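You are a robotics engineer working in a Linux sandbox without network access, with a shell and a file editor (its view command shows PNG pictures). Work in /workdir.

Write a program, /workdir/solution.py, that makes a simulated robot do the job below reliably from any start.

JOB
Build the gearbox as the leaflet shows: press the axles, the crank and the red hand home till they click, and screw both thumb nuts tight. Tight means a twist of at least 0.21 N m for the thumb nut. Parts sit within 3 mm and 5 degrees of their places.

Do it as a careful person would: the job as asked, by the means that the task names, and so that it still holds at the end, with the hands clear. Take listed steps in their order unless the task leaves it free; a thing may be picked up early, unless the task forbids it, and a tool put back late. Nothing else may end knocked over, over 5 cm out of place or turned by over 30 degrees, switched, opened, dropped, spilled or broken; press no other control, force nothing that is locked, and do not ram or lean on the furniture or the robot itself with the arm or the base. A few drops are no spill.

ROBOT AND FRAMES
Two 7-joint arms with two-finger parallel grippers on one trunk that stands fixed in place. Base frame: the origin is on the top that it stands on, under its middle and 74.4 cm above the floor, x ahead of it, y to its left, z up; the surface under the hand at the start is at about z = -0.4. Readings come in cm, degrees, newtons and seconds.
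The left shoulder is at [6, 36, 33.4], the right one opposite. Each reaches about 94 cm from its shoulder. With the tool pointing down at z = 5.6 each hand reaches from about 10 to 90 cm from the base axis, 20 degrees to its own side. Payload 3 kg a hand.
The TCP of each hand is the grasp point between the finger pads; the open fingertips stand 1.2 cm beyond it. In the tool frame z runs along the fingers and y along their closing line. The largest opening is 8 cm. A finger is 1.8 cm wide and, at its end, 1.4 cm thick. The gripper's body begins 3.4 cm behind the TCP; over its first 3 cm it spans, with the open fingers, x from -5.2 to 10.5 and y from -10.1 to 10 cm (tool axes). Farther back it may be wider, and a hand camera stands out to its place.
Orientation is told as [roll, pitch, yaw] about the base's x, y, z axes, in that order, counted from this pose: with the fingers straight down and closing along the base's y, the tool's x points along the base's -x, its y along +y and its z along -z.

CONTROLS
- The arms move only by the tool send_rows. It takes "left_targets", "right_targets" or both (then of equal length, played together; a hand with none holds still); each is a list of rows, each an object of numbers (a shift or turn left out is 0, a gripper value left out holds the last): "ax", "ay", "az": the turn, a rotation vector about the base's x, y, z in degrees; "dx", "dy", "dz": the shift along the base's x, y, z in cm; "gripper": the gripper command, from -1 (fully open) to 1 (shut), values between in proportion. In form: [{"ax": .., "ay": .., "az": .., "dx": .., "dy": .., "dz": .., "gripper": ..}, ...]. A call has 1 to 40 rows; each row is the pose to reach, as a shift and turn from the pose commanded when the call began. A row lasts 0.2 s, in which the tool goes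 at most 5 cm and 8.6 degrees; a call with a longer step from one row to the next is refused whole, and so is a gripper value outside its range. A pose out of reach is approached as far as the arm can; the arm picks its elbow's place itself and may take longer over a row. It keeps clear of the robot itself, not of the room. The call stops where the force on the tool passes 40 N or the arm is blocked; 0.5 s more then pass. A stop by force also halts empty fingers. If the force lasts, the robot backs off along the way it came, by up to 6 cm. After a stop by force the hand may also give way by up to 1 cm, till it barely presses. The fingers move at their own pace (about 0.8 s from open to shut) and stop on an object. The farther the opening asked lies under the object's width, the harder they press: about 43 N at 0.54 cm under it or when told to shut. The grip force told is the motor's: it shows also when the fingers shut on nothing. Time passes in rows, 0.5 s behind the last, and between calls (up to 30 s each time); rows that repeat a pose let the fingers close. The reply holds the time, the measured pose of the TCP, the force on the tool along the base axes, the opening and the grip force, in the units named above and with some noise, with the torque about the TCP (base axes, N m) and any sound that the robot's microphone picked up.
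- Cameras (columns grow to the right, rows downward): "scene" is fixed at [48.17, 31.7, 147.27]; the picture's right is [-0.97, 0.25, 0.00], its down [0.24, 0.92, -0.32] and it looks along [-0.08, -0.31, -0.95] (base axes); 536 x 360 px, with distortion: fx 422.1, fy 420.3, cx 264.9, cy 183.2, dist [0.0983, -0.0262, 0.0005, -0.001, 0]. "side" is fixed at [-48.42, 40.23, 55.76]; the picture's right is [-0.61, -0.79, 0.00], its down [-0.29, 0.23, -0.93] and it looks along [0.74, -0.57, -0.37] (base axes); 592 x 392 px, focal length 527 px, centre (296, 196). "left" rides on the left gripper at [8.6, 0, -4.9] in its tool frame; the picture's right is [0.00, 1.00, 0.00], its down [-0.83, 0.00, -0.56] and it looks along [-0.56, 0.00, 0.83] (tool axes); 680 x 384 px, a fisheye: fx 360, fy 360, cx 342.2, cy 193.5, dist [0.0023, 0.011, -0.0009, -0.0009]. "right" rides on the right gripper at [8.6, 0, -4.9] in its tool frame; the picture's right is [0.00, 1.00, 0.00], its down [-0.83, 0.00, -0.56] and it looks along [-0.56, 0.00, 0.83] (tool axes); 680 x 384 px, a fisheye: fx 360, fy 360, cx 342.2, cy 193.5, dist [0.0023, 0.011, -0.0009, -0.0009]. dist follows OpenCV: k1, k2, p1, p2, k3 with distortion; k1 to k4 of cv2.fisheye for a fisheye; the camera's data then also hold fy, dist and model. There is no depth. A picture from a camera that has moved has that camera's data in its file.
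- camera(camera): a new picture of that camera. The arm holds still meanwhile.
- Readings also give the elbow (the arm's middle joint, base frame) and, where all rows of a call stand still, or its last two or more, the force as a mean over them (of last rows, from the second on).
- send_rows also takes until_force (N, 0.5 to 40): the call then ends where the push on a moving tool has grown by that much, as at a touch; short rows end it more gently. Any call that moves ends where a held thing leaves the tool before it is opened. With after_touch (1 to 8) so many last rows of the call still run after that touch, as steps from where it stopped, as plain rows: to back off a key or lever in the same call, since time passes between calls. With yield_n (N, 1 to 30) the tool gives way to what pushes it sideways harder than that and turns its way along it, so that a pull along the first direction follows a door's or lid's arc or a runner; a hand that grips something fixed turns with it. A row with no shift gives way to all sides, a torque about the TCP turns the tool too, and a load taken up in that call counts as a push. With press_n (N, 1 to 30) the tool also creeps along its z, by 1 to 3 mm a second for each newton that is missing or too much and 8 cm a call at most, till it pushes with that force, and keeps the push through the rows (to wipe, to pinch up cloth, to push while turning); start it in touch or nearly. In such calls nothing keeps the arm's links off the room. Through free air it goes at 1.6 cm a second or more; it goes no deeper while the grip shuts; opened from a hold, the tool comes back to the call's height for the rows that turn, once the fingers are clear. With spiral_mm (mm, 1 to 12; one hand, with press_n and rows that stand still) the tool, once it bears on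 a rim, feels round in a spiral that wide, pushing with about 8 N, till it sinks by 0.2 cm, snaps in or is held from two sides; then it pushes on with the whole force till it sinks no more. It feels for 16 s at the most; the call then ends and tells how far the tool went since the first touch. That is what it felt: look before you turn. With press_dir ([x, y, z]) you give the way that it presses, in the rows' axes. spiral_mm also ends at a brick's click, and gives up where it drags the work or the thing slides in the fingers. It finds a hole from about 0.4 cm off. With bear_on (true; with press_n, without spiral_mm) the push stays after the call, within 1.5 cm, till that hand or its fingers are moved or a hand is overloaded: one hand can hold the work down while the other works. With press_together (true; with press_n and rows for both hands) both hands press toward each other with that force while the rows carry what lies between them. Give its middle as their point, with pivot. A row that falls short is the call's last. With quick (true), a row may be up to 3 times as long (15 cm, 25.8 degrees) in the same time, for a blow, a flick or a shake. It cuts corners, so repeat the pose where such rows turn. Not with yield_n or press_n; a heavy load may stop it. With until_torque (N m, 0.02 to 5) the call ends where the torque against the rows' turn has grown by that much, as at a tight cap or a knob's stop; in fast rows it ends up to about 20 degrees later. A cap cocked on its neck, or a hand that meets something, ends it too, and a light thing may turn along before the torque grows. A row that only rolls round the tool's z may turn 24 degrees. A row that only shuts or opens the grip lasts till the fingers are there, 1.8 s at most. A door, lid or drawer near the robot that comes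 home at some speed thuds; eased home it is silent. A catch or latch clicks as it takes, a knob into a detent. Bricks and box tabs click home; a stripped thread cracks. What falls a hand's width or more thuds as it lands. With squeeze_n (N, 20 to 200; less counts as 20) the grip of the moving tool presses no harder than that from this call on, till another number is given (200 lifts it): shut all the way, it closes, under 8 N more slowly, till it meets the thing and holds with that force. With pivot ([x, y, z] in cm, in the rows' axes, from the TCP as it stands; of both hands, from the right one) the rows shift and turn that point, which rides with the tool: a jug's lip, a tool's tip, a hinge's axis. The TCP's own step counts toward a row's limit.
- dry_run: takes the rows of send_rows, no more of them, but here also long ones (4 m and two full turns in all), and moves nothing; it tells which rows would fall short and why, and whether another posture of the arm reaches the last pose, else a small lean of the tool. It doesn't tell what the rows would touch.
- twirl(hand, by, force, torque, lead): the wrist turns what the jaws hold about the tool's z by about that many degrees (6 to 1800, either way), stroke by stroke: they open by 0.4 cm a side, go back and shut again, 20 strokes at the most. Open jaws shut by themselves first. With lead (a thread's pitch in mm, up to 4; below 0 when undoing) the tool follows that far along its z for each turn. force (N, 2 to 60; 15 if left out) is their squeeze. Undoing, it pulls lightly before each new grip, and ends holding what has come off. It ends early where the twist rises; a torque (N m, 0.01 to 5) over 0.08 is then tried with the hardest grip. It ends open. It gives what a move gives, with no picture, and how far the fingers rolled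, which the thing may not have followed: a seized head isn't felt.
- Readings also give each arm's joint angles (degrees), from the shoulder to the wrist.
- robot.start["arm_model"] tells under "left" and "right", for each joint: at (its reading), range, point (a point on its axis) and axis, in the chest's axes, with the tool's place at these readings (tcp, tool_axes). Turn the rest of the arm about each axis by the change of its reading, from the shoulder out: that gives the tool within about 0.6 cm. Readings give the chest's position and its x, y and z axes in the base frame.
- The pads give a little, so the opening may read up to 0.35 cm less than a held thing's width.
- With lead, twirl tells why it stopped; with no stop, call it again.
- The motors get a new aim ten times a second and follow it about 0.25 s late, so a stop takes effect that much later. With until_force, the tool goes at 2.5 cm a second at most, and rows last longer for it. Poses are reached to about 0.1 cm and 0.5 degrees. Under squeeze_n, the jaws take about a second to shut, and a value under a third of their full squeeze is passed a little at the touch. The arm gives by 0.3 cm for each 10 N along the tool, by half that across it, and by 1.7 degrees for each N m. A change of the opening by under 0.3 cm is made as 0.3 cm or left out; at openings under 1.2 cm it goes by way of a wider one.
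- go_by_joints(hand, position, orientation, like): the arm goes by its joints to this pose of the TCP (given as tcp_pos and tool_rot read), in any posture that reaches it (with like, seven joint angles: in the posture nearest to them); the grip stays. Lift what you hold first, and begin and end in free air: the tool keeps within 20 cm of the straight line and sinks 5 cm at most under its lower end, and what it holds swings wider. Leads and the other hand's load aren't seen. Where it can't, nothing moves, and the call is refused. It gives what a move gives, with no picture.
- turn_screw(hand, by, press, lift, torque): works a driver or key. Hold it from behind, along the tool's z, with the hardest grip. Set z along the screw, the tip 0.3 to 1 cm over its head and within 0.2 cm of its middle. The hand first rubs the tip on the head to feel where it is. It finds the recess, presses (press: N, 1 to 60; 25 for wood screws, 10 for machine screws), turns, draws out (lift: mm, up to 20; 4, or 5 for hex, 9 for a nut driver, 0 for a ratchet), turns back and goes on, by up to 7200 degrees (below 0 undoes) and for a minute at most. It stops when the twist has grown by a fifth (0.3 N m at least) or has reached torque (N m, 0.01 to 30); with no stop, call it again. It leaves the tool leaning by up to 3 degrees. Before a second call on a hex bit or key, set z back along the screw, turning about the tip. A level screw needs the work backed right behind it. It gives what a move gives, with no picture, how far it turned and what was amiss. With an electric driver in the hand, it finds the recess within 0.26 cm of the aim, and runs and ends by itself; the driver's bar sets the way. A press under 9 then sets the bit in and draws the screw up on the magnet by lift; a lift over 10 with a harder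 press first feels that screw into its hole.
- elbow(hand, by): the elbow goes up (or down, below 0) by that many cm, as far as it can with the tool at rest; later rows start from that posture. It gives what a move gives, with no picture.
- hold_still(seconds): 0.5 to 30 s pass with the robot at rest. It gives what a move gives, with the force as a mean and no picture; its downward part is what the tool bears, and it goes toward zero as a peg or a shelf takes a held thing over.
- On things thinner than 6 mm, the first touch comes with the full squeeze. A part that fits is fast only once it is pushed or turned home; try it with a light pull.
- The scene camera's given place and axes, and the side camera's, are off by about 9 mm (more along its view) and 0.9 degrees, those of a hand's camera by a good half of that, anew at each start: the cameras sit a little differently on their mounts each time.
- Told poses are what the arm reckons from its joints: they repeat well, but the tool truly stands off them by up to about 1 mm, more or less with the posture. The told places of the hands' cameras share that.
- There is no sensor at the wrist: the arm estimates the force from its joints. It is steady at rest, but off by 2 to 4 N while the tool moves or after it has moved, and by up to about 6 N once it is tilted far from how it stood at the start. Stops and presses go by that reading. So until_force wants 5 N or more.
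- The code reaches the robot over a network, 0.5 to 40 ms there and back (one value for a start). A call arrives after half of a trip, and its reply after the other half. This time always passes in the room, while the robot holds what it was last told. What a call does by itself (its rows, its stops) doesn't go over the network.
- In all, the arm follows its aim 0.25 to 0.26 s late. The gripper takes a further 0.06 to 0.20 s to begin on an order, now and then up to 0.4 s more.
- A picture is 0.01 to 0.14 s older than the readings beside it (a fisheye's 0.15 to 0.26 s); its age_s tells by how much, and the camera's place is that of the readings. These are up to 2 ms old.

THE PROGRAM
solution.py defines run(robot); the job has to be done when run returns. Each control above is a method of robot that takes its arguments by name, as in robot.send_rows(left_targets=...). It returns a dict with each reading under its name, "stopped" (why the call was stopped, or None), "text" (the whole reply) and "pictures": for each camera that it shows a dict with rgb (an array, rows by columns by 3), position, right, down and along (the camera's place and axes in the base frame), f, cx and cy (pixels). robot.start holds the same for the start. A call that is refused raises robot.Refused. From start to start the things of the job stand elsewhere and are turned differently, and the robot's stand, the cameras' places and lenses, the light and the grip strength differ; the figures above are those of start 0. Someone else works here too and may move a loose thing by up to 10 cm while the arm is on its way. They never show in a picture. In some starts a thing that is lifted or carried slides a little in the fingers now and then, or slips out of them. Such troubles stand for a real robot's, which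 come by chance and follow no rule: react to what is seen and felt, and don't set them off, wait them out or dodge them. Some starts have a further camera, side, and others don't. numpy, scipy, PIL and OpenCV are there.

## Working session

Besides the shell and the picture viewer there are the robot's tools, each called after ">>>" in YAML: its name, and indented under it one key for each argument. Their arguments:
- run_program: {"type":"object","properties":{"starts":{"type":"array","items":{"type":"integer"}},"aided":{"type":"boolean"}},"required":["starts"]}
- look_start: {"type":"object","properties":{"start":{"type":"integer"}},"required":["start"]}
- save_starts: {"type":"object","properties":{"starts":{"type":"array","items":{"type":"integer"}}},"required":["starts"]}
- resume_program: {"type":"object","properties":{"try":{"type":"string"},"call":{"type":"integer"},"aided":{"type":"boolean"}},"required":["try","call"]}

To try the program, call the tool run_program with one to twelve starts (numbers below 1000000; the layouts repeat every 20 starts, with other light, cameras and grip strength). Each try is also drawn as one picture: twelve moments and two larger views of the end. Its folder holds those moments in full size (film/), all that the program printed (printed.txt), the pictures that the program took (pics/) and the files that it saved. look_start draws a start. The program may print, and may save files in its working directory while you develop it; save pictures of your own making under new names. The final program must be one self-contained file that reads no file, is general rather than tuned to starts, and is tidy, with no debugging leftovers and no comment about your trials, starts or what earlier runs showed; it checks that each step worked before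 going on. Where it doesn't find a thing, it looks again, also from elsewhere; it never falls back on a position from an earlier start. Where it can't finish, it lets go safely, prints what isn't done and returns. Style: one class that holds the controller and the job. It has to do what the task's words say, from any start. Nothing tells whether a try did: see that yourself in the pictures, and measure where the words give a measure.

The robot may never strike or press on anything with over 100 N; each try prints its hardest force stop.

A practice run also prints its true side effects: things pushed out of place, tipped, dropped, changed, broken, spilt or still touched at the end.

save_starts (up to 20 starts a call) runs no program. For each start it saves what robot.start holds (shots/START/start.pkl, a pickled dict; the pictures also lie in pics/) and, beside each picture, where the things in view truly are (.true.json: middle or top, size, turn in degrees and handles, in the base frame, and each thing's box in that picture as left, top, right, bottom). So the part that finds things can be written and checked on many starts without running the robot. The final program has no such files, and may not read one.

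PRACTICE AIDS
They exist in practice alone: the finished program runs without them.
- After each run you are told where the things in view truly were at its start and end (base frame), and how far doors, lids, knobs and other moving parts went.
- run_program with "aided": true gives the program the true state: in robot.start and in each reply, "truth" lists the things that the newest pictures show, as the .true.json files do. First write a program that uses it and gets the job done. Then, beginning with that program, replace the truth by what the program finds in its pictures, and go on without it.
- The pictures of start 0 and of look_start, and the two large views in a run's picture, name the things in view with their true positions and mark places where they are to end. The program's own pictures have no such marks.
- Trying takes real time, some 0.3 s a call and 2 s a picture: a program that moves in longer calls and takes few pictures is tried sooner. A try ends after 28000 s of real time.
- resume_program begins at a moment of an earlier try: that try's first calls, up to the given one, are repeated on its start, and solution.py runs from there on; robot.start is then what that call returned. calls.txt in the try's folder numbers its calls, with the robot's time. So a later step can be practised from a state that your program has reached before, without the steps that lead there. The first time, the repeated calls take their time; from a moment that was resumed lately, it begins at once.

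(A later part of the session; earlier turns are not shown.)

>>> run_program:
  starts: [113,114,115,116,117,118,119,120,121,122,123,124]

```text
start 113: the program ran to its end; ended at 1614 s after 889 calls; force stops 0; side effects: none; picture: runs/052_start113/film.png
truly, at the start (base frame, cm): gearbox base middle [19.3, 5.7, 4.9], turned 97.0 degrees; short brass collar middle [42.8, -21.9, 0.0], turned -38.0 degrees; short brass collar middle [48.4, -6.3, 0.0], turned -172.0 degrees; medium brass collar middle [15.6, -26.5, 0.5], turned -122.0 degrees; tall brass collar middle [27.0, -15.3, 1.1], turned -112.0 degrees; input pinion middle [36.5, 40.4, 2.9], turned 78.0 degrees; double gear middle [55.1, -30.5, 1.6], turned 124.0 degrees; double gear middle [57.6, 53.5, 1.1], turned 1.0 degrees; output gear middle [35.0, -18.3, 2.1], turned 7.0 degrees; pillar sleeve middle [23.2, 28.4, 2.2], turned 61.0 degrees; pillar sleeve middle [26.2, -26.0, 2.2], turned 173.0 degrees; wooden bridge middle [41.3, 10.3, 0.0], turned -88.0 degrees; scale ring middle [32.2, 11.7, -0.1], turned -52.0 degrees; steel axle middle [26.3, 49.9, 3.8], turned -173.0 degrees; steel axle middle [26.8, 45.9, 3.8], turned -173.0 degrees; steel axle middle [27.3, 41.9, 3.8], turned -173.0 degrees
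truly, at the end (base frame, cm): gearbox base middle [19.4, 5.6, 4.9], turned 96.0 degrees; short brass collar middle [19.6, 2.9, 2.0], turned 18.0 degrees; short brass collar middle [20.3, -2.5, 2.0], turned 172.0 degrees; medium brass collar middle [19.1, 8.4, 2.5], turned 148.0 degrees; tall brass collar middle [18.4, 13.8, 3.1], turned -104.0 degrees; input pinion middle [20.3, -2.5, 5.9], turned 173.0 degrees; double gear middle [19.6, 2.9, 4.6], turned -45.0 degrees; double gear middle [19.1, 8.4, 5.2], turned -31.0 degrees; output gear middle [18.4, 13.7, 7.3], turned -2.0 degrees; pillar sleeve middle [17.7, 20.0, 4.2], turned 27.0 degrees; pillar sleeve middle [21.0, -8.8, 4.2], turned -148.0 degrees; wooden bridge middle [19.4, 5.7, 7.4], turned -84.0 degrees; scale ring middle [18.5, 13.8, 8.3], turned -109.0 degrees; steel axle middle [20.3, -2.5, 4.0], turned 99.0 degrees; steel axle middle [19.7, 2.9, 4.0], turned 127.0 degrees; steel axle middle [18.4, 13.8, 4.0], turned 142.0 degrees
The axle has clicked home.
The axle has clicked home.
The axle has clicked home.
The axle has clicked home.
The short collar is in place.
The short collar is in place.
The medium collar is in place.
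The tall collar is in place.
The pinion is in place.
The white gear is in place.
The blue gear is in place.
The green gear is in place.
The sleeve is in place.
The sleeve is in place.
The bridge is in place.
The ring is in place.
The nut is in place.
The nut is in place.
The crank has clicked home.
The red hand has clicked home.
The gearbox is built.

start 114: the program ran to its end; ended at 1221 s after 727 calls; force stops 0; side effects: none; picture: runs/052_start114/film.png
truly, at the start (base frame, cm): gearbox base middle [15.9, 2.1, 4.6], turned -99.0 degrees; short brass collar middle [25.1, -6.1, -0.3], turned -21.0 degrees; short brass collar middle [30.2, -25.7, -0.3], turned 59.0 degrees; medium brass collar middle [47.1, -28.6, 0.3], turned -82.0 degrees; tall brass collar middle [41.0, -33.4, 0.8], turned -15.0 degrees; input pinion middle [34.2, 39.6, 2.7], turned -106.0 degrees; double gear middle [30.1, -40.0, 1.4], turned -43.0 degrees; double gear middle [34.1, 21.4, 0.8], turned 36.0 degrees; output gear middle [1.0, -14.4, 1.9], turned 173.0 degrees; pillar sleeve middle [19.1, 46.1, 1.9], turned 9.0 degrees; pillar sleeve middle [37.6, 3.9, 1.9], turned -98.0 degrees; wooden bridge middle [56.5, -15.9, -0.3], turned -159.0 degrees; scale ring middle [20.4, -31.3, -0.3], turned 31.0 degrees; steel axle middle [18.7, 35.2, 3.6], turned 165.0 degrees; steel axle middle [17.7, 31.4, 3.6], turned 165.0 degrees; steel axle middle [16.7, 27.5, 3.6], turned 165.0 degrees
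truly, at the end (base frame, cm): gearbox base middle [15.9, 2.1, 4.6], turned -99.0 degrees; short brass collar middle [17.2, 10.2, 1.7], turned -21.0 degrees; short brass collar middle [16.3, 4.8, 1.7], turned 109.0 degrees; medium brass collar middle [15.5, -0.6, 2.3], turned 98.0 degrees; tall brass collar middle [14.7, -6.0, 2.8], turned -22.0 degrees; input pinion middle [17.1, 10.2, 5.7], turned -33.0 degrees; double gear middle [16.1, 4.7, 4.4], turned 64.0 degrees; double gear middle [15.5, -0.7, 4.9], turned 3.0 degrees; output gear middle [14.7, -6.0, 7.1], turned 107.0 degrees; pillar sleeve middle [13.7, -12.2, 3.9], turned -31.0 degrees; pillar sleeve middle [18.1, 16.4, 3.9], turned -2.0 degrees; wooden bridge middle [23.9, 2.6, 4.6], turned 165.0 degrees; scale ring middle [20.4, -31.3, -0.3], turned 31.0 degrees; steel axle middle [15.5, -0.7, 3.8], turned 156.0 degrees; steel axle middle [14.7, -6.0, 3.8], turned 172.0 degrees; steel axle middle [16.2, 4.7, 3.8], turned -100.0 degrees
The axle has clicked home.
The axle has clicked home.
The axle has clicked home.
The axle has clicked home.
The short collar is in place.
The short collar is in place.
The medium collar is in place.
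The tall collar is in place.
The pinion is in place.
The white gear is in place.
The blue gear is in place.
The green gear is in place.
The sleeve is in place.
The sleeve is in place.
Setback: the base is not where it was.
Setback: the fingers missed the bridge.
Stopped: the bridge is lost. Not done: bridge, ring, nut, nut, crank, red hand.

start 115: the program ran to its end; ended at 2362 s after 1164 calls; force stops 0; side effects: none; picture: runs/052_start115/film.png
truly, at the start (base frame, cm): gearbox base middle [25.8, 13.6, 4.7], turned -88.0 degrees; short brass collar middle [0.8, -9.7, -0.2], turned 82.0 degrees; short brass collar middle [26.3, -6.4, -0.2], turned -142.0 degrees; medium brass collar middle [24.1, -31.1, 0.4], turned 84.0 degrees; tall brass collar middle [42.2, -22.6, 0.9], turned 115.0 degrees; input pinion middle [13.0, 21.0, 2.8], turned 158.0 degrees; double gear middle [52.0, -12.2, 1.5], turned 134.0 degrees; double gear middle [18.0, 58.5, 0.9], turned -102.0 degrees; output gear middle [10.7, 3.3, 2.0], turned 20.0 degrees; pillar sleeve middle [45.3, 10.0, 2.0], turned -12.0 degrees; pillar sleeve middle [20.3, -6.6, 2.0], turned -127.0 degrees; wooden bridge middle [39.4, 13.3, -0.2], turned -86.0 degrees; scale ring middle [27.2, -21.1, -0.2], turned -61.0 degrees; steel axle middle [22.3, 46.7, 3.7], turned -178.0 degrees; steel axle middle [22.5, 42.7, 3.7], turned -178.0 degrees; steel axle middle [22.7, 38.7, 3.7], turned -178.0 degrees
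truly, at the end (base frame, cm): gearbox base middle [25.8, 13.7, 4.7], turned -88.0 degrees; short brass collar middle [25.7, 16.4, 1.8], turned 16.0 degrees; short brass collar middle [25.6, 21.9, 1.8], turned -174.0 degrees; medium brass collar middle [25.9, 11.0, 2.4], turned 67.0 degrees; tall brass collar middle [26.0, 5.5, 2.9], turned 161.0 degrees; input pinion middle [25.6, 21.9, 5.8], turned 166.0 degrees; double gear middle [25.7, 16.4, 4.5], turned 142.0 degrees; double gear middle [25.9, 11.0, 5.0], turned 175.0 degrees; output gear middle [26.1, 5.6, 7.2], turned -11.0 degrees; pillar sleeve middle [25.4, 28.2, 4.0], turned 131.0 degrees; pillar sleeve middle [26.2, -0.8, 4.0], turned -109.0 degrees; wooden bridge middle [25.8, 13.7, 7.2], turned -88.0 degrees; scale ring middle [26.1, 5.6, 8.1], turned -98.0 degrees; steel axle middle [25.6, 21.9, 3.9], turned 107.0 degrees; steel axle middle [25.7, 16.4, 3.9], turned 107.0 degrees; steel axle middle [25.9, 11.0, 3.9], turned 106.0 degrees
Setback: no hand got at the nut.
Setback: no hand got at the nut.
Setback: no hand got at the nut.
Setback: no hand got at the nut.
The axle has clicked home.
The axle has clicked home.
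The axle has clicked home.
Setback: the axle is not where it was.
The axle has clicked home.
The short collar is in place.
Setback: the fingers missed the short collar.
The short collar is in place.
The medium collar is in place.
The tall collar is in place.
The pinion is in place.
The white gear is in place.
The blue gear is in place.
The green gear is in place.
The sleeve is in place.
The sleeve is in place.
The bridge is in place.
The ring is in place.
The nut is in place.
The nut is in place.
The crank has clicked home.
The red hand has clicked home.
The gearbox is built.

start 116: the program ran to its end; ended at 1904 s after 957 calls; force stops 1, the hardest at 40 N; side effects: none; picture: runs/052_start116/film.png
truly, at the start (base frame, cm): gearbox base middle [29.3, 1.0, 4.6], turned -94.0 degrees; short brass collar middle [12.2, -18.6, -0.3], turned -27.0 degrees; short brass collar middle [15.9, -3.3, -0.3], turned -143.0 degrees; medium brass collar middle [14.4, -28.5, 0.2], turned -51.0 degrees; tall brass collar middle [21.2, -1.0, 0.8], turned -160.0 degrees; input pinion middle [45.7, -7.9, 2.6], turned 31.0 degrees; double gear middle [3.7, -20.4, 1.3], turned 85.0 degrees; double gear middle [53.9, 43.1, 0.8], turned 19.0 degrees; output gear middle [54.0, -21.9, 1.8], turned -151.0 degrees; pillar sleeve middle [52.2, 13.3, 1.8], turned 143.0 degrees; pillar sleeve middle [14.7, 5.3, 1.8], turned -95.0 degrees; wooden bridge middle [38.7, 3.5, -0.3], turned -93.0 degrees; scale ring middle [41.5, -25.0, -0.4], turned 72.0 degrees; steel axle middle [24.6, 38.2, 3.5], turned -171.0 degrees; steel axle middle [25.2, 34.2, 3.5], turned -171.0 degrees; steel axle middle [25.9, 30.3, 3.5], turned -171.0 degrees
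truly, at the end (base frame, cm): gearbox base middle [29.2, 0.9, 4.6], turned -95.0 degrees; short brass collar middle [29.5, 3.6, 1.7], turned 15.0 degrees; short brass collar middle [29.9, 9.1, 1.7], turned -84.0 degrees; medium brass collar middle [29.0, -1.8, 2.2], turned -71.0 degrees; tall brass collar middle [28.5, -7.3, 2.8], turned -164.0 degrees; input pinion middle [30.0, 9.1, 5.6], turned 49.0 degrees; double gear middle [29.4, 3.6, 4.3], turned -34.0 degrees; double gear middle [29.1, -1.8, 4.9], turned -77.0 degrees; output gear middle [28.5, -7.2, 7.0], turned -91.0 degrees; pillar sleeve middle [30.5, 15.3, 3.8], turned 152.0 degrees; pillar sleeve middle [28.0, -13.5, 3.8], turned -132.0 degrees; wooden bridge middle [29.2, 0.9, 7.0], turned -95.0 degrees; scale ring middle [28.5, -7.3, 8.0], turned 135.0 degrees; steel axle middle [28.6, -7.2, 3.7], turned -99.0 degrees; steel axle middle [29.0, -1.8, 3.7], turned 131.0 degrees; steel axle middle [29.5, 3.6, 3.7], turned 113.0 degrees
Setback: the bridge is not where it was.
Setback: no hand got at the medium collar.
Setback: no hand got at the medium collar.
The axle has clicked home.
The axle has clicked home.
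The axle has clicked home.
The axle has clicked home.
The short collar is in place.
The short collar is in place.
The medium collar is in place.
The tall collar is in place.
The pinion is in place.
The white gear is in place.
The blue gear is in place.
The green gear is in place.
The sleeve is in place.
The sleeve is in place.
The bridge is in place.
The ring is in place.
The nut is in place.
The nut is in place.
The crank has clicked home.
The red hand has clicked home.
The gearbox is built.

start 117: the program ran to its end; ended at 4355 s after 2767 calls; force stops 0; side effects: none; picture: runs/052_start117/film.png
truly, at the start (base frame, cm): gearbox base middle [29.6, 10.8, 4.5], turned -88.0 degrees; short brass collar middle [54.4, -18.8, -0.4], turned -12.0 degrees; short brass collar middle [44.0, -33.5, -0.4], turned 148.0 degrees; medium brass collar middle [17.2, -0.3, 0.2], turned 78.0 degrees; tall brass collar middle [58.3, -22.5, 0.7], turned -174.0 degrees; input pinion middle [18.0, 14.9, 2.6], turned -39.0 degrees; double gear middle [10.3, -10.7, 1.3], turned -156.0 degrees; double gear middle [34.5, 52.8, 0.7], turned -139.0 degrees; output gear middle [29.6, -15.6, 1.8], turned -74.0 degrees; pillar sleeve middle [17.4, 8.1, 1.8], turned 143.0 degrees; pillar sleeve middle [44.4, -21.5, 1.8], turned -110.0 degrees; wooden bridge middle [40.3, 11.6, -0.4], turned -89.0 degrees; scale ring middle [25.3, -36.0, -0.4], turned -145.0 degrees; steel axle middle [21.3, 46.8, 3.5], turned -170.0 degrees; steel axle middle [22.1, 42.9, 3.5], turned -170.0 degrees; steel axle middle [22.8, 39.0, 3.5], turned -170.0 degrees
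truly, at the end (base frame, cm): gearbox base middle [29.6, 10.8, 4.5], turned -88.0 degrees; short brass collar middle [29.3, 19.0, 1.6], turned 67.0 degrees; medium brass collar middle [29.7, 8.1, 2.2], turned 100.0 degrees; tall brass collar middle [29.9, 2.7, 2.7], turned -127.0 degrees; input pinion middle [29.4, 19.0, 5.6], turned -19.0 degrees; double gear middle [29.5, 13.5, 4.3], turned -92.0 degrees; double gear middle [29.7, 8.0, 4.8], turned 122.0 degrees; output gear middle [29.9, 2.6, 7.0], turned -26.0 degrees; pillar sleeve middle [30.1, -3.7, 3.8], turned 107.0 degrees; pillar sleeve middle [29.1, 25.3, 3.8], turned -97.0 degrees; wooden bridge middle [29.6, 10.8, 7.0], turned -88.0 degrees; scale ring middle [29.9, 2.6, 7.9], turned 143.0 degrees; steel axle middle [29.3, 19.0, 3.7], turned 93.0 degrees; steel axle middle [29.5, 13.5, 3.7], turned 122.0 degrees; steel axle middle [29.7, 8.1, 3.7], turned 107.0 degrees; steel axle middle [29.9, 2.6, 3.7], turned -73.0 degrees
Setback: the axle slipped.
The axle has clicked home.
The axle has clicked home.
The axle has clicked home.
The axle has clicked home.
The short collar is in place.
The short collar is in place.
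The medium collar is in place.
Setback: the tall collar slipped.
The tall collar is in place.
The pinion is in place.
The white gear is in place.
The blue gear is in place.
The green gear is in place.
The sleeve is in place.
The sleeve is in place.
Setback: the bridge did not go on.
Setback: the bridge did not go on.
Setback: the bridge did not go on.
Setback: the bridge did not go on.
Setback: the bridge did not go on.
Setback: the bridge did not go on.
Setback: the bridge did not go on.
Setback: the bridge did not go on.
Setback: the bridge did not go on.
Setback: the bridge did not go on.
Setback: the bridge did not go on.
Setback: the bridge did not go on.
Setback: the bridge did not go on.
Setback: the bridge did not go on.
Setback: the bridge did not go on.
Setback: the bridge did not go on.
Setback: the bridge did not go on.
Setback: the bridge slipped.
The bridge is in place.
The ring is in place.
The nut is in place.
Setback: the nut slipped.
The nut is in place.
The crank has clicked home.
The red hand has clicked home.
The gearbox is built.

start 118: the program ran to its end; ended at 1711 s after 962 calls; force stops 1, the hardest at 40 N; side effects: none; picture: runs/052_start118/film.png
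truly, at the start (base frame, cm): gearbox base middle [28.2, -10.3, 4.6], turned -87.0 degrees; short brass collar middle [19.6, -26.9, -0.3], turned 50.0 degrees; short brass collar middle [39.5, -34.4, -0.3], turned -10.0 degrees; medium brass collar middle [19.1, -55.1, 0.2], turned 98.0 degrees; tall brass collar middle [28.6, -36.4, 0.8], turned 38.0 degrees; input pinion middle [46.6, 4.6, 2.6], turned 110.0 degrees; double gear middle [60.1, -26.7, 1.3], turned 35.0 degrees; double gear middle [11.4, 22.1, 0.8], turned 31.0 degrees; output gear middle [11.2, -15.5, 1.8], turned -5.0 degrees; pillar sleeve middle [16.7, 5.3, 1.8], turned -157.0 degrees; pillar sleeve middle [44.6, -10.6, 1.8], turned 45.0 degrees; wooden bridge middle [37.3, -5.7, -0.3], turned -88.0 degrees; scale ring middle [30.8, -50.4, -0.4], turned -69.0 degrees; steel axle middle [23.4, 25.1, 3.5], turned -177.0 degrees; steel axle middle [23.6, 21.1, 3.5], turned -177.0 degrees; steel axle middle [23.8, 17.1, 3.5], turned -177.0 degrees
truly, at the end (base frame, cm): gearbox base middle [28.2, -10.3, 4.6], turned -87.0 degrees; short brass collar middle [27.8, -2.2, 1.7], turned 129.0 degrees; short brass collar middle [28.1, -7.6, 1.7], turned -1.0 degrees; medium brass collar middle [28.3, -13.0, 2.2], turned 157.0 degrees; tall brass collar middle [28.6, -18.5, 2.8], turned 59.0 degrees; input pinion middle [27.7, -2.2, 5.6], turned 107.0 degrees; double gear middle [28.1, -7.6, 4.3], turned 40.0 degrees; double gear middle [28.3, -13.0, 4.9], turned 45.0 degrees; output gear middle [28.5, -18.5, 7.0], turned 9.0 degrees; pillar sleeve middle [28.9, -24.8, 3.8], turned 131.0 degrees; pillar sleeve middle [27.5, 4.1, 3.8], turned 41.0 degrees; wooden bridge middle [28.1, -10.3, 7.0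], turned -88.0 degrees; scale ring middle [28.6, -18.5, 8.0], turned 34.0 degrees; steel axle middle [28.5, -18.5, 3.7], turned -88.0 degrees; steel axle middle [28.3, -13.0, 3.7], turned -175.0 degrees; steel axle middle [28.0, -7.6, 3.7], turned 151.0 degrees
The axle has clicked home.
The axle has clicked home.
The axle has clicked home.
The axle has clicked home.
The short collar is in place.
The short collar is in place.
The medium collar is in place.
The tall collar is in place.
The pinion is in place.
The white gear is in place.
The blue gear is in place.
The green gear is in place.
The sleeve is in place.
The sleeve is in place.
Setback: the base is not where it was.
The bridge is in place.
Setback: the ring slipped.
The ring is in place.
The nut is in place.
The nut is in place.
The crank has clicked home.
The red hand has clicked home.
The gearbox is built.

start 119: the program ran to its end; ended at 5384 s after 3297 calls; force stops 1, the hardest at 40 N; side effects: none; picture: runs/052_start119/film.png
truly, at the start (base frame, cm): gearbox base middle [31.0, 3.9, 5.3], turned 81.0 degrees; short brass collar middle [26.4, -34.9, 0.4], turned -86.0 degrees; short brass collar middle [24.3, -44.3, 0.4], turned 76.0 degrees; medium brass collar middle [14.1, -16.8, 0.9], turned -108.0 degrees; tall brass collar middle [47.7, -31.0, 1.5], turned 85.0 degrees; input pinion middle [36.1, 53.9, 3.3], turned 95.0 degrees; double gear middle [23.0, -19.4, 2.0], turned 100.0 degrees; double gear middle [46.9, 32.6, 1.5], turned 77.0 degrees; output gear middle [58.0, -21.4, 2.5], turned 80.0 degrees; pillar sleeve middle [50.4, 47.1, 2.6], turned -96.0 degrees; pillar sleeve middle [18.4, -30.7, 2.6], turned 155.0 degrees; wooden bridge middle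 [13.4, 9.8, 0.4], turned 97.0 degrees; scale ring middle [37.0, -25.4, 0.3], turned -172.0 degrees; steel axle middle [28.2, 40.2, 4.2], turned -176.0 degrees; steel axle middle [28.5, 36.2, 4.2], turned -176.0 degrees; steel axle middle [28.8, 32.2, 4.2], turned -176.0 degrees
truly, at the end (base frame, cm): gearbox base middle [31.0, 3.9, 5.3], turned 81.0 degrees; short brass collar middle [29.8, -4.2, 2.4], turned 17.0 degrees; short brass collar middle [30.5, 1.2, 2.4], turned 111.0 degrees; medium brass collar middle [30.5, 1.2, 3.9], turned -137.0 degrees; tall brass collar middle [31.5, 6.5, 3.5], turned 138.0 degrees; input pinion middle [36.1, 53.9, 3.3], turned 95.0 degrees; double gear middle [23.0, -19.4, 2.0], turned 100.0 degrees; double gear middle [46.9, 32.6, 1.5], turned 77.0 degrees; output gear middle [58.0, -21.4, 2.5], turned 80.0 degrees; pillar sleeve middle [50.4, 47.1, 2.6], turned -96.0 degrees; pillar sleeve middle [18.4, -30.7, 2.6], turned 155.0 degrees; wooden bridge middle [13.4, 9.8, 0.4], turned 97.0 degrees; scale ring middle [37.0, -25.4, 0.3], turned -172.0 degrees; steel axle middle [32.2, 11.9, 4.4], turned 141.0 degrees; steel axle middle [31.5, 6.6, 4.4], turned -111.0 degrees; steel axle middle [30.5, 1.2, 4.4], turned 109.0 degrees
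Setback: the base is not where it was.
The axle has clicked home.
The axle has clicked home.
The axle has clicked home.
The axle has clicked home.
The short collar is in place.
Setback: the short collar is not at its place.
The short collar is in place.
The medium collar is in place.
Setback: the tall collar was not found.
Setback: the tall collar was not found.
Setback: the tall collar was not found.
Setback: the tall collar was not found.
Setback: the tall collar was not found.
Setback: the tall collar was not found.
Setback: the tall collar was not found.
Setback: the tall collar was not found.
Setback: the tall collar was not found.
Setback: the tall collar was not found.
Setback: the tall collar was not found.
Setback: the tall collar was not found.
Setback: the tall collar was not found.
Setback: the tall collar was not found.
Setback: the tall collar was not found.
Setback: the tall collar was not found.
Setback: the tall collar was not found.
Setback: the tall collar was not found.
Setback: the tall collar was not found.
Setback: the tall collar was not found.
Setback: the tall collar was not found.
Setback: the tall collar was not found.
Setback: the tall collar was not found.
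Setback: the tall collar was not found.
Stopped: too many tries at the tall collar. Not done: tall collar, pinion, white gear, blue gear, green gear, sleeve, sleeve, bridge, ring, nut, nut, crank, red hand.

start 120: the program ran to its end; ended at 1898 s after 1046 calls; force stops 0; side effects: none; picture: runs/052_start120/film.png
truly, at the start (base frame, cm): gearbox base middle [25.8, -18.6, 4.6], turned -89.0 degrees; short brass collar middle [8.0, -50.9, -0.3], turned 122.0 degrees; short brass collar middle [24.2, -38.6, -0.3], turned -50.0 degrees; medium brass collar middle [46.3, -52.8, 0.3], turned 154.0 degrees; tall brass collar middle [22.3, -49.0, 0.8], turned 32.0 degrees; input pinion middle [13.9, -24.0, 2.7], turned -5.0 degrees; double gear middle [38.4, -61.4, 1.4], turned -18.0 degrees; double gear middle [52.9, 24.9, 0.8], turned -179.0 degrees; output gear middle [14.6, -65.0, 1.9], turned 40.0 degrees; pillar sleeve middle [42.7, 25.3, 1.9], turned -112.0 degrees; pillar sleeve middle [34.8, -16.2, 1.9], turned 81.0 degrees; wooden bridge middle [42.3, -17.0, -0.3], turned -85.0 degrees; scale ring middle [59.6, -46.7, -0.3], turned -3.0 degrees; steel axle middle [29.8, 15.4, 3.6], turned -147.0 degrees; steel axle middle [32.0, 12.1, 3.6], turned -147.0 degrees; steel axle middle [34.2, 8.7, 3.6], turned -147.0 degrees
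truly, at the end (base frame, cm): gearbox base middle [25.7, -18.6, 4.6], turned -89.0 degrees; medium brass collar middle [25.7, -21.3, 2.3], turned -176.0 degrees; input pinion middle [25.5, -10.4, 5.7], turned 22.0 degrees; double gear middle [25.6, -15.8, 4.4], turned 81.0 degrees; double gear middle [25.7, -21.3, 4.9], turned 19.0 degrees; output gear middle [25.9, -26.7, 7.1], turned 114.0 degrees; pillar sleeve middle [25.9, -33.1, 3.9], turned -114.0 degrees; pillar sleeve middle [25.4, -4.1, 3.9], turned 109.0 degrees; wooden bridge middle [25.6, -18.5, 7.1], turned -89.0 degrees; scale ring middle [25.8, -26.8, 8.0], turned 65.0 degrees; steel axle middle [25.9, -26.7, 3.8], turned -164.0 degrees; steel axle middle [25.5, -10.4, 3.8], turned -162.0 degrees; steel axle middle [25.6, -15.8, 3.8], turned -177.0 degrees; steel axle middle [25.7, -21.3, 3.8], turned -120.0 degrees; thumb nut middle [25.4, -4.1, 8.4], turned -57.0 degrees; thumb nut middle [26.0, -33.1, 8.4], turned 80.0 degrees
The axle has clicked home.
The axle has clicked home.
The axle has clicked home.
The axle has clicked home.
The short collar is in place.
The short collar is in place.
The medium collar is in place.
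The tall collar is in place.
The pinion is in place.
The white gear is in place.
The blue gear is in place.
The green gear is in place.
Setback: the sleeve is not where it was.
The sleeve is in place.
The sleeve is in place.
Setback: the base is not where it was.
The bridge is in place.
The ring is in place.
The nut is in place.
Setback: the arm did not get there.
The nut is in place.
The crank has clicked home.
The red hand has clicked home.
The gearbox is built.

start 121: the program ran to its end; ended at 1737 s after 982 calls; force stops 0; side effects: none; picture: runs/052_start121/film.png
truly, at the start (base frame, cm): gearbox base middle [27.7, 32.7, 5.3], turned -94.0 degrees; short brass collar middle [18.1, -7.3, 0.4], turned 37.0 degrees; short brass collar middle [42.3, -11.7, 0.4], turned 104.0 degrees; medium brass collar middle [33.7, 5.7, 0.9], turned 151.0 degrees; tall brass collar middle [15.4, 3.7, 1.5], turned -176.0 degrees; input pinion middle [34.0, 58.4, 3.3], turned 165.0 degrees; double gear middle [11.7, 23.1, 2.0], turned 70.0 degrees; double gear middle [35.3, 77.5, 1.5], turned 23.0 degrees; output gear middle [41.9, 4.4, 2.5], turned -87.0 degrees; pillar sleeve middle [46.3, 35.0, 2.6], turned 85.0 degrees; pillar sleeve middle [9.8, 14.4, 2.6], turned 174.0 degrees; wooden bridge middle [39.5, 26.5, 0.4], turned -93.0 degrees; scale ring middle [28.0, -7.5, 0.3], turned 2.0 degrees; steel axle middle [23.6, 67.6, 4.2], turned -167.0 degrees; steel axle middle [24.5, 63.7, 4.2], turned -167.0 degrees; steel axle middle [25.4, 59.8, 4.2], turned -167.0 degrees
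truly, at the end (base frame, cm): gearbox base middle [27.7, 32.8, 5.3], turned -94.0 degrees; medium brass collar middle [27.5, 30.0, 2.9], turned -164.0 degrees; tall brass collar middle [27.0, 24.6, 3.5], turned 143.0 degrees; input pinion middle [28.3, 40.9, 6.3], turned 120.0 degrees; double gear middle [27.9, 35.5, 5.0], turned 145.0 degrees; double gear middle [27.5, 30.0, 5.6], turned -96.0 degrees; output gear middle [27.0, 24.7, 7.7], turned -20.0 degrees; pillar sleeve middle [28.8, 47.2, 4.6], turned 135.0 degrees; pillar sleeve middle [26.6, 18.3, 4.6], turned -137.0 degrees; wooden bridge middle [27.7, 32.8, 7.7], turned -95.0 degrees; scale ring middle [27.0, 24.7, 8.7], turned -120.0 degrees; steel axle middle [28.3, 40.9, 4.4], turned 130.0 degrees; steel axle middle [27.9, 35.5, 4.4], turned 131.0 degrees; steel axle middle [27.4, 30.0, 4.4], turned 117.0 degrees; steel axle middle [27.0, 24.6, 4.4], turned 146.0 degrees; thumb nut middle [26.5, 18.3, 9.0], turned 100.0 degrees
The axle has clicked home.
The axle has clicked home.
The axle has clicked home.
The axle has clicked home.
The short collar is in place.
The short collar is in place.
The medium collar is in place.
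The tall collar is in place.
The pinion is in place.
The white gear is in place.
Setback: the fingers missed the blue gear.
The blue gear is in place.
The green gear is in place.
The sleeve is in place.
The sleeve is in place.
The bridge is in place.
The ring is in place.
The nut is in place.
The nut is in place.
The crank has clicked home.
The red hand has clicked home.
The gearbox is built.

start 122: the program ran to its end; ended at 1834 s after 979 calls; force stops 0; side effects: none; picture: runs/052_start122/film.png
truly, at the start (base frame, cm): gearbox base middle [26.7, -31.2, 5.3], turned -109.0 degrees; short brass collar middle [44.2, -45.8, 0.4], turned 85.0 degrees; short brass collar middle [59.0, -52.9, 0.4], turned 158.0 degrees; medium brass collar middle [45.0, -41.4, 0.9], turned 14.0 degrees; tall brass collar middle [32.8, -62.7, 1.5], turned -60.0 degrees; input pinion middle [26.9, -0.8, 3.3], turned 46.0 degrees; double gear middle [18.7, -63.2, 2.0], turned 48.0 degrees; double gear middle [47.4, 5.2, 1.5], turned 88.0 degrees; output gear middle [38.6, -76.9, 2.5], turned -134.0 degrees; pillar sleeve middle [52.7, -34.0, 2.5], turned -114.0 degrees; pillar sleeve middle [46.6, -56.4, 2.5], turned 135.0 degrees; wooden bridge middle [42.8, -21.9, 0.4], turned -91.0 degrees; scale ring middle [34.9, -54.0, 0.3], turned 145.0 degrees; steel axle middle [17.5, 1.5, 4.2], turned -176.0 degrees; steel axle middle [17.8, -2.5, 4.2], turned -176.0 degrees; steel axle middle [18.0, -6.5, 4.2], turned -176.0 degrees
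truly, at the end (base frame, cm): gearbox base middle [26.5, -31.3, 5.3], turned -109.0 degrees; short brass collar middle [27.4, -28.8, 2.4], turned 118.0 degrees; short brass collar middle [29.2, -23.6, 2.4], turned -146.0 degrees; medium brass collar middle [25.5, -33.9, 2.9], turned 53.0 degrees; tall brass collar middle [23.7, -39.0, 3.5], turned -29.0 degrees; input pinion middle [29.2, -23.7, 6.3], turned 32.0 degrees; double gear middle [27.4, -28.8, 5.0], turned 90.0 degrees; double gear middle [25.5, -33.9, 5.6], turned -30.0 degrees; output gear middle [23.8, -39.1, 7.7], turned -89.0 degrees; pillar sleeve middle [21.7, -45.1, 4.5], turned -135.0 degrees; pillar sleeve middle [31.2, -17.7, 4.5], turned -154.0 degrees; wooden bridge middle [26.5, -31.4, 7.7], turned -109.0 degrees; scale ring middle [23.8, -39.1, 8.7], turned 166.0 degrees; steel axle middle [23.8, -39.1, 4.4], turned -129.0 degrees; steel axle middle [25.6, -33.9, 4.4], turned -137.0 degrees; steel axle middle [27.4, -28.8, 4.4], turned -127.0 degrees
The axle has clicked home.
The axle has clicked home.
The axle has clicked home.
The axle has clicked home.
The short collar is in place.
The short collar is in place.
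The medium collar is in place.
The tall collar is in place.
The pinion is in place.
The white gear is in place.
The blue gear is in place.
The green gear is in place.
The sleeve is in place.
The sleeve is in place.
Setback: the base is not where it was.
The bridge is in place.
The ring is in place.
The nut is in place.
The nut is in place.
The crank has clicked home.
The red hand has clicked home.
The gearbox is built.

start 123: the program ran to its end; ended at 1554 s after 875 calls; force stops 1, the hardest at 40 N; side effects: none; picture: runs/052_start123/film.png
truly, at the start (base frame, cm): gearbox base middle [30.6, 15.5, 4.5], turned -90.0 degrees; short brass collar middle [27.1, -5.3, -0.4], turned 91.0 degrees; short brass collar middle [31.8, -12.1, -0.4], turned -19.0 degrees; medium brass collar middle [15.0, 15.3, 0.1], turned 174.0 degrees; tall brass collar middle [35.9, -34.9, 0.7], turned -66.0 degrees; input pinion middle [52.6, 29.9, 2.5], turned -142.0 degrees; double gear middle [40.0, -13.2, 1.2], turned 19.0 degrees; double gear middle [7.1, 52.0, 0.7], turned -153.0 degrees; output gear middle [46.1, -24.4, 1.7], turned 13.0 degrees; pillar sleeve middle [48.9, 46.9, 1.8], turned 0.0 degrees; pillar sleeve middle [38.9, 13.7, 1.8], turned -69.0 degrees; wooden bridge middle [43.9, 19.5, -0.4], turned -91.0 degrees; scale ring middle [54.8, -12.8, -0.5], turned 128.0 degrees; steel axle middle [27.1, 50.5, 3.4], turned -177.0 degrees; steel axle middle [27.2, 46.5, 3.4], turned -177.0 degrees; steel axle middle [27.4, 42.5, 3.4], turned -177.0 degrees
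truly, at the end (base frame, cm): gearbox base middle [30.6, 15.5, 4.5], turned -90.0 degrees; short brass collar middle [30.6, 18.3, 1.6], turned 5.0 degrees; medium brass collar middle [30.5, 12.8, 2.1], turned 159.0 degrees; tall brass collar middle [30.5, 7.4, 2.7], turned -12.0 degrees; input pinion middle [30.7, 23.7, 5.5], turned -112.0 degrees; double gear middle [30.6, 18.3, 4.2], turned 26.0 degrees; double gear middle [30.5, 12.8, 4.8], turned 163.0 degrees; output gear middle [30.5, 7.4, 6.9], turned -21.0 degrees; pillar sleeve middle [30.5, 1.0, 3.8], turned -86.0 degrees; pillar sleeve middle [30.7, 30.1, 3.8], turned -125.0 degrees; wooden bridge middle [30.6, 15.6, 7.0], turned -90.0 degrees; scale ring middle [30.5, 7.4, 7.9], turned -38.0 degrees; steel axle middle [30.6, 23.7, 3.6], turned 120.0 degrees; steel axle middle [30.6, 18.3, 3.6], turned 106.0 degrees; steel axle middle [30.6, 12.8, 3.6], turned 119.0 degrees; steel axle middle [30.5, 7.4, 3.6], turned -91.0 degrees
The axle has clicked home.
The axle has clicked home.
The axle has clicked home.
The axle has clicked home.
The short collar is in place.
The short collar is in place.
The medium collar is in place.
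The tall collar is in place.
The pinion is in place.
The white gear is in place.
The blue gear is in place.
The green gear is in place.
The sleeve is in place.
The sleeve is in place.
The bridge is in place.
The ring is in place.
The nut is in place.
The nut is in place.
The crank has clicked home.
The red hand has clicked home.
The gearbox is built.

start 124: the program ran to its end; ended at 1550 s after 888 calls; force stops 0; side effects: none; picture: runs/052_start124/film.png
truly, at the start (base frame, cm): gearbox base middle [29.8, 17.0, 5.0], turned 77.0 degrees; short brass collar middle [20.5, -31.4, 0.1], turned -161.0 degrees; short brass collar middle [48.2, -7.8, 0.1], turned -118.0 degrees; medium brass collar middle [33.2, -29.4, 0.6], turned 142.0 degrees; tall brass collar middle [32.5, -7.6, 1.2], turned -2.0 degrees; input pinion middle [50.5, 16.6, 3.0], turned 115.0 degrees; double gear middle [22.4, -8.2, 1.7], turned 47.0 degrees; double gear middle [28.0, 48.8, 1.2], turned 65.0 degrees; output gear middle [11.7, -23.5, 2.2], turned -120.0 degrees; pillar sleeve middle [54.3, 55.3, 2.2], turned -96.0 degrees; pillar sleeve middle [36.9, -16.3, 2.2], turned -117.0 degrees; wooden bridge middle [42.1, 13.3, 0.1], turned -96.0 degrees; scale ring middle [44.7, -22.2, 0.0], turned -10.0 degrees; steel axle middle [40.1, 49.7, 3.9], turned 168.0 degrees; steel axle middle [39.3, 45.8, 3.9], turned 168.0 degrees; steel axle middle [38.5, 41.8, 3.9], turned 168.0 degrees
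truly, at the end (base frame, cm): gearbox base middle [29.8, 17.0, 5.0], turned 77.0 degrees; short brass collar middle [27.9, 9.1, 2.1], turned -106.0 degrees; tall brass collar middle [31.6, 25.0, 3.2], turned 8.0 degrees; input pinion middle [28.0, 9.1, 6.0], turned 157.0 degrees; double gear middle [29.1, 14.4, 4.7], turned 53.0 degrees; double gear middle [30.5, 19.6, 5.3], turned 26.0 degrees; output gear middle [31.6, 25.0, 7.4], turned -165.0 degrees; pillar sleeve middle [26.5, 2.9, 4.2], turned -180.0 degrees; pillar sleeve middle [33.1, 31.1, 4.2], turned -146.0 degrees; wooden bridge middle [29.9, 17.1, 7.4], turned -103.0 degrees; scale ring middle [31.7, 25.1, 8.4], turned 19.0 degrees; steel axle middle [30.4, 19.6, 4.1], turned 126.0 degrees; steel axle middle [31.7, 25.0, 4.1], turned 110.0 degrees; steel axle middle [29.2, 14.3, 4.1], turned 168.0 degrees; steel axle middle [28.0, 9.1, 4.1], turned 90.0 degrees; thumb nut middle [33.1, 31.1, 8.7], turned 30.0 degrees
The axle has clicked home.
The axle has clicked home.
The axle has clicked home.
The axle has clicked home.
The short collar is in place.
The short collar is in place.
The medium collar is in place.
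The tall collar is in place.
The pinion is in place.
The white gear is in place.
The blue gear is in place.
The green gear is in place.
The sleeve is in place.
The sleeve is in place.
The bridge is in place.
The ring is in place.
Setback: the nut is not where it was.
The nut is in place.
The nut is in place.
The crank has clicked home.
The red hand has clicked home.
The gearbox is built.
```

```bash
cd /workdir && ls && wc -l src/*.py && ls runs | tail -20 && cat mk.sh && ls dev
```

```text
data
dev
mk.sh
pics
runs
shots
solution.py
src
start0
v
    67 src/10_head.py
    38 src/15_things.py
    39 src/16_init.py
    55 src/18_kinds.py
    84 src/20_see.py
   116 src/22_fit.py
   219 src/24_find.py
   459 src/30_kin.py
   205 src/40_survey.py
   232 src/50_plan.py
   345 src/60_handle.py
  1859 total
049_start31
050_start40
050_start42
050_start51
050_start55
050_start56
050_start58
051_start51
052_start113
052_start114
052_start115
052_start116
052_start117
052_start118
052_start119
052_start120
052_start121
052_start122
052_start123
052_start124
#!/bin/sh
cd /workdir; cat src/*.py > solution.py; [ "$1" = final ] || cat dev/tail.py >> solution.py; python3 -c "exec(open('/workdir/solution.py').read())"
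aid.py
base.py
collect.py
ed.py
fresh.py
fresh_drop.py
fresh_dry.py
fresh_hook.py
fresh_state.py
geo.py
kin.py
lg.sh
mont.py
nuts.py
nuts2.py
nuts3.py
off.py
ov.sh
patch.py
presses.py
replay.py
resume.txt
seq.py
sum.sh
t_body.py
t_collar.py
t_drag.py
t_drag2.py
t_drag3.py
t_drop.py
t_drop2.py
t_dry.py
t_dry2.py
t_find.py
t_from.py
t_hand.py
t_hit.py
t_id.py
t_iou.py
t_lean.py
t_loc.py
t_plan.py
t_plan2.py
t_plan3.py
t_route.py
t_route2.py
t_slide.py
t_sup.py
t_x.py
tail.py
why.py
```

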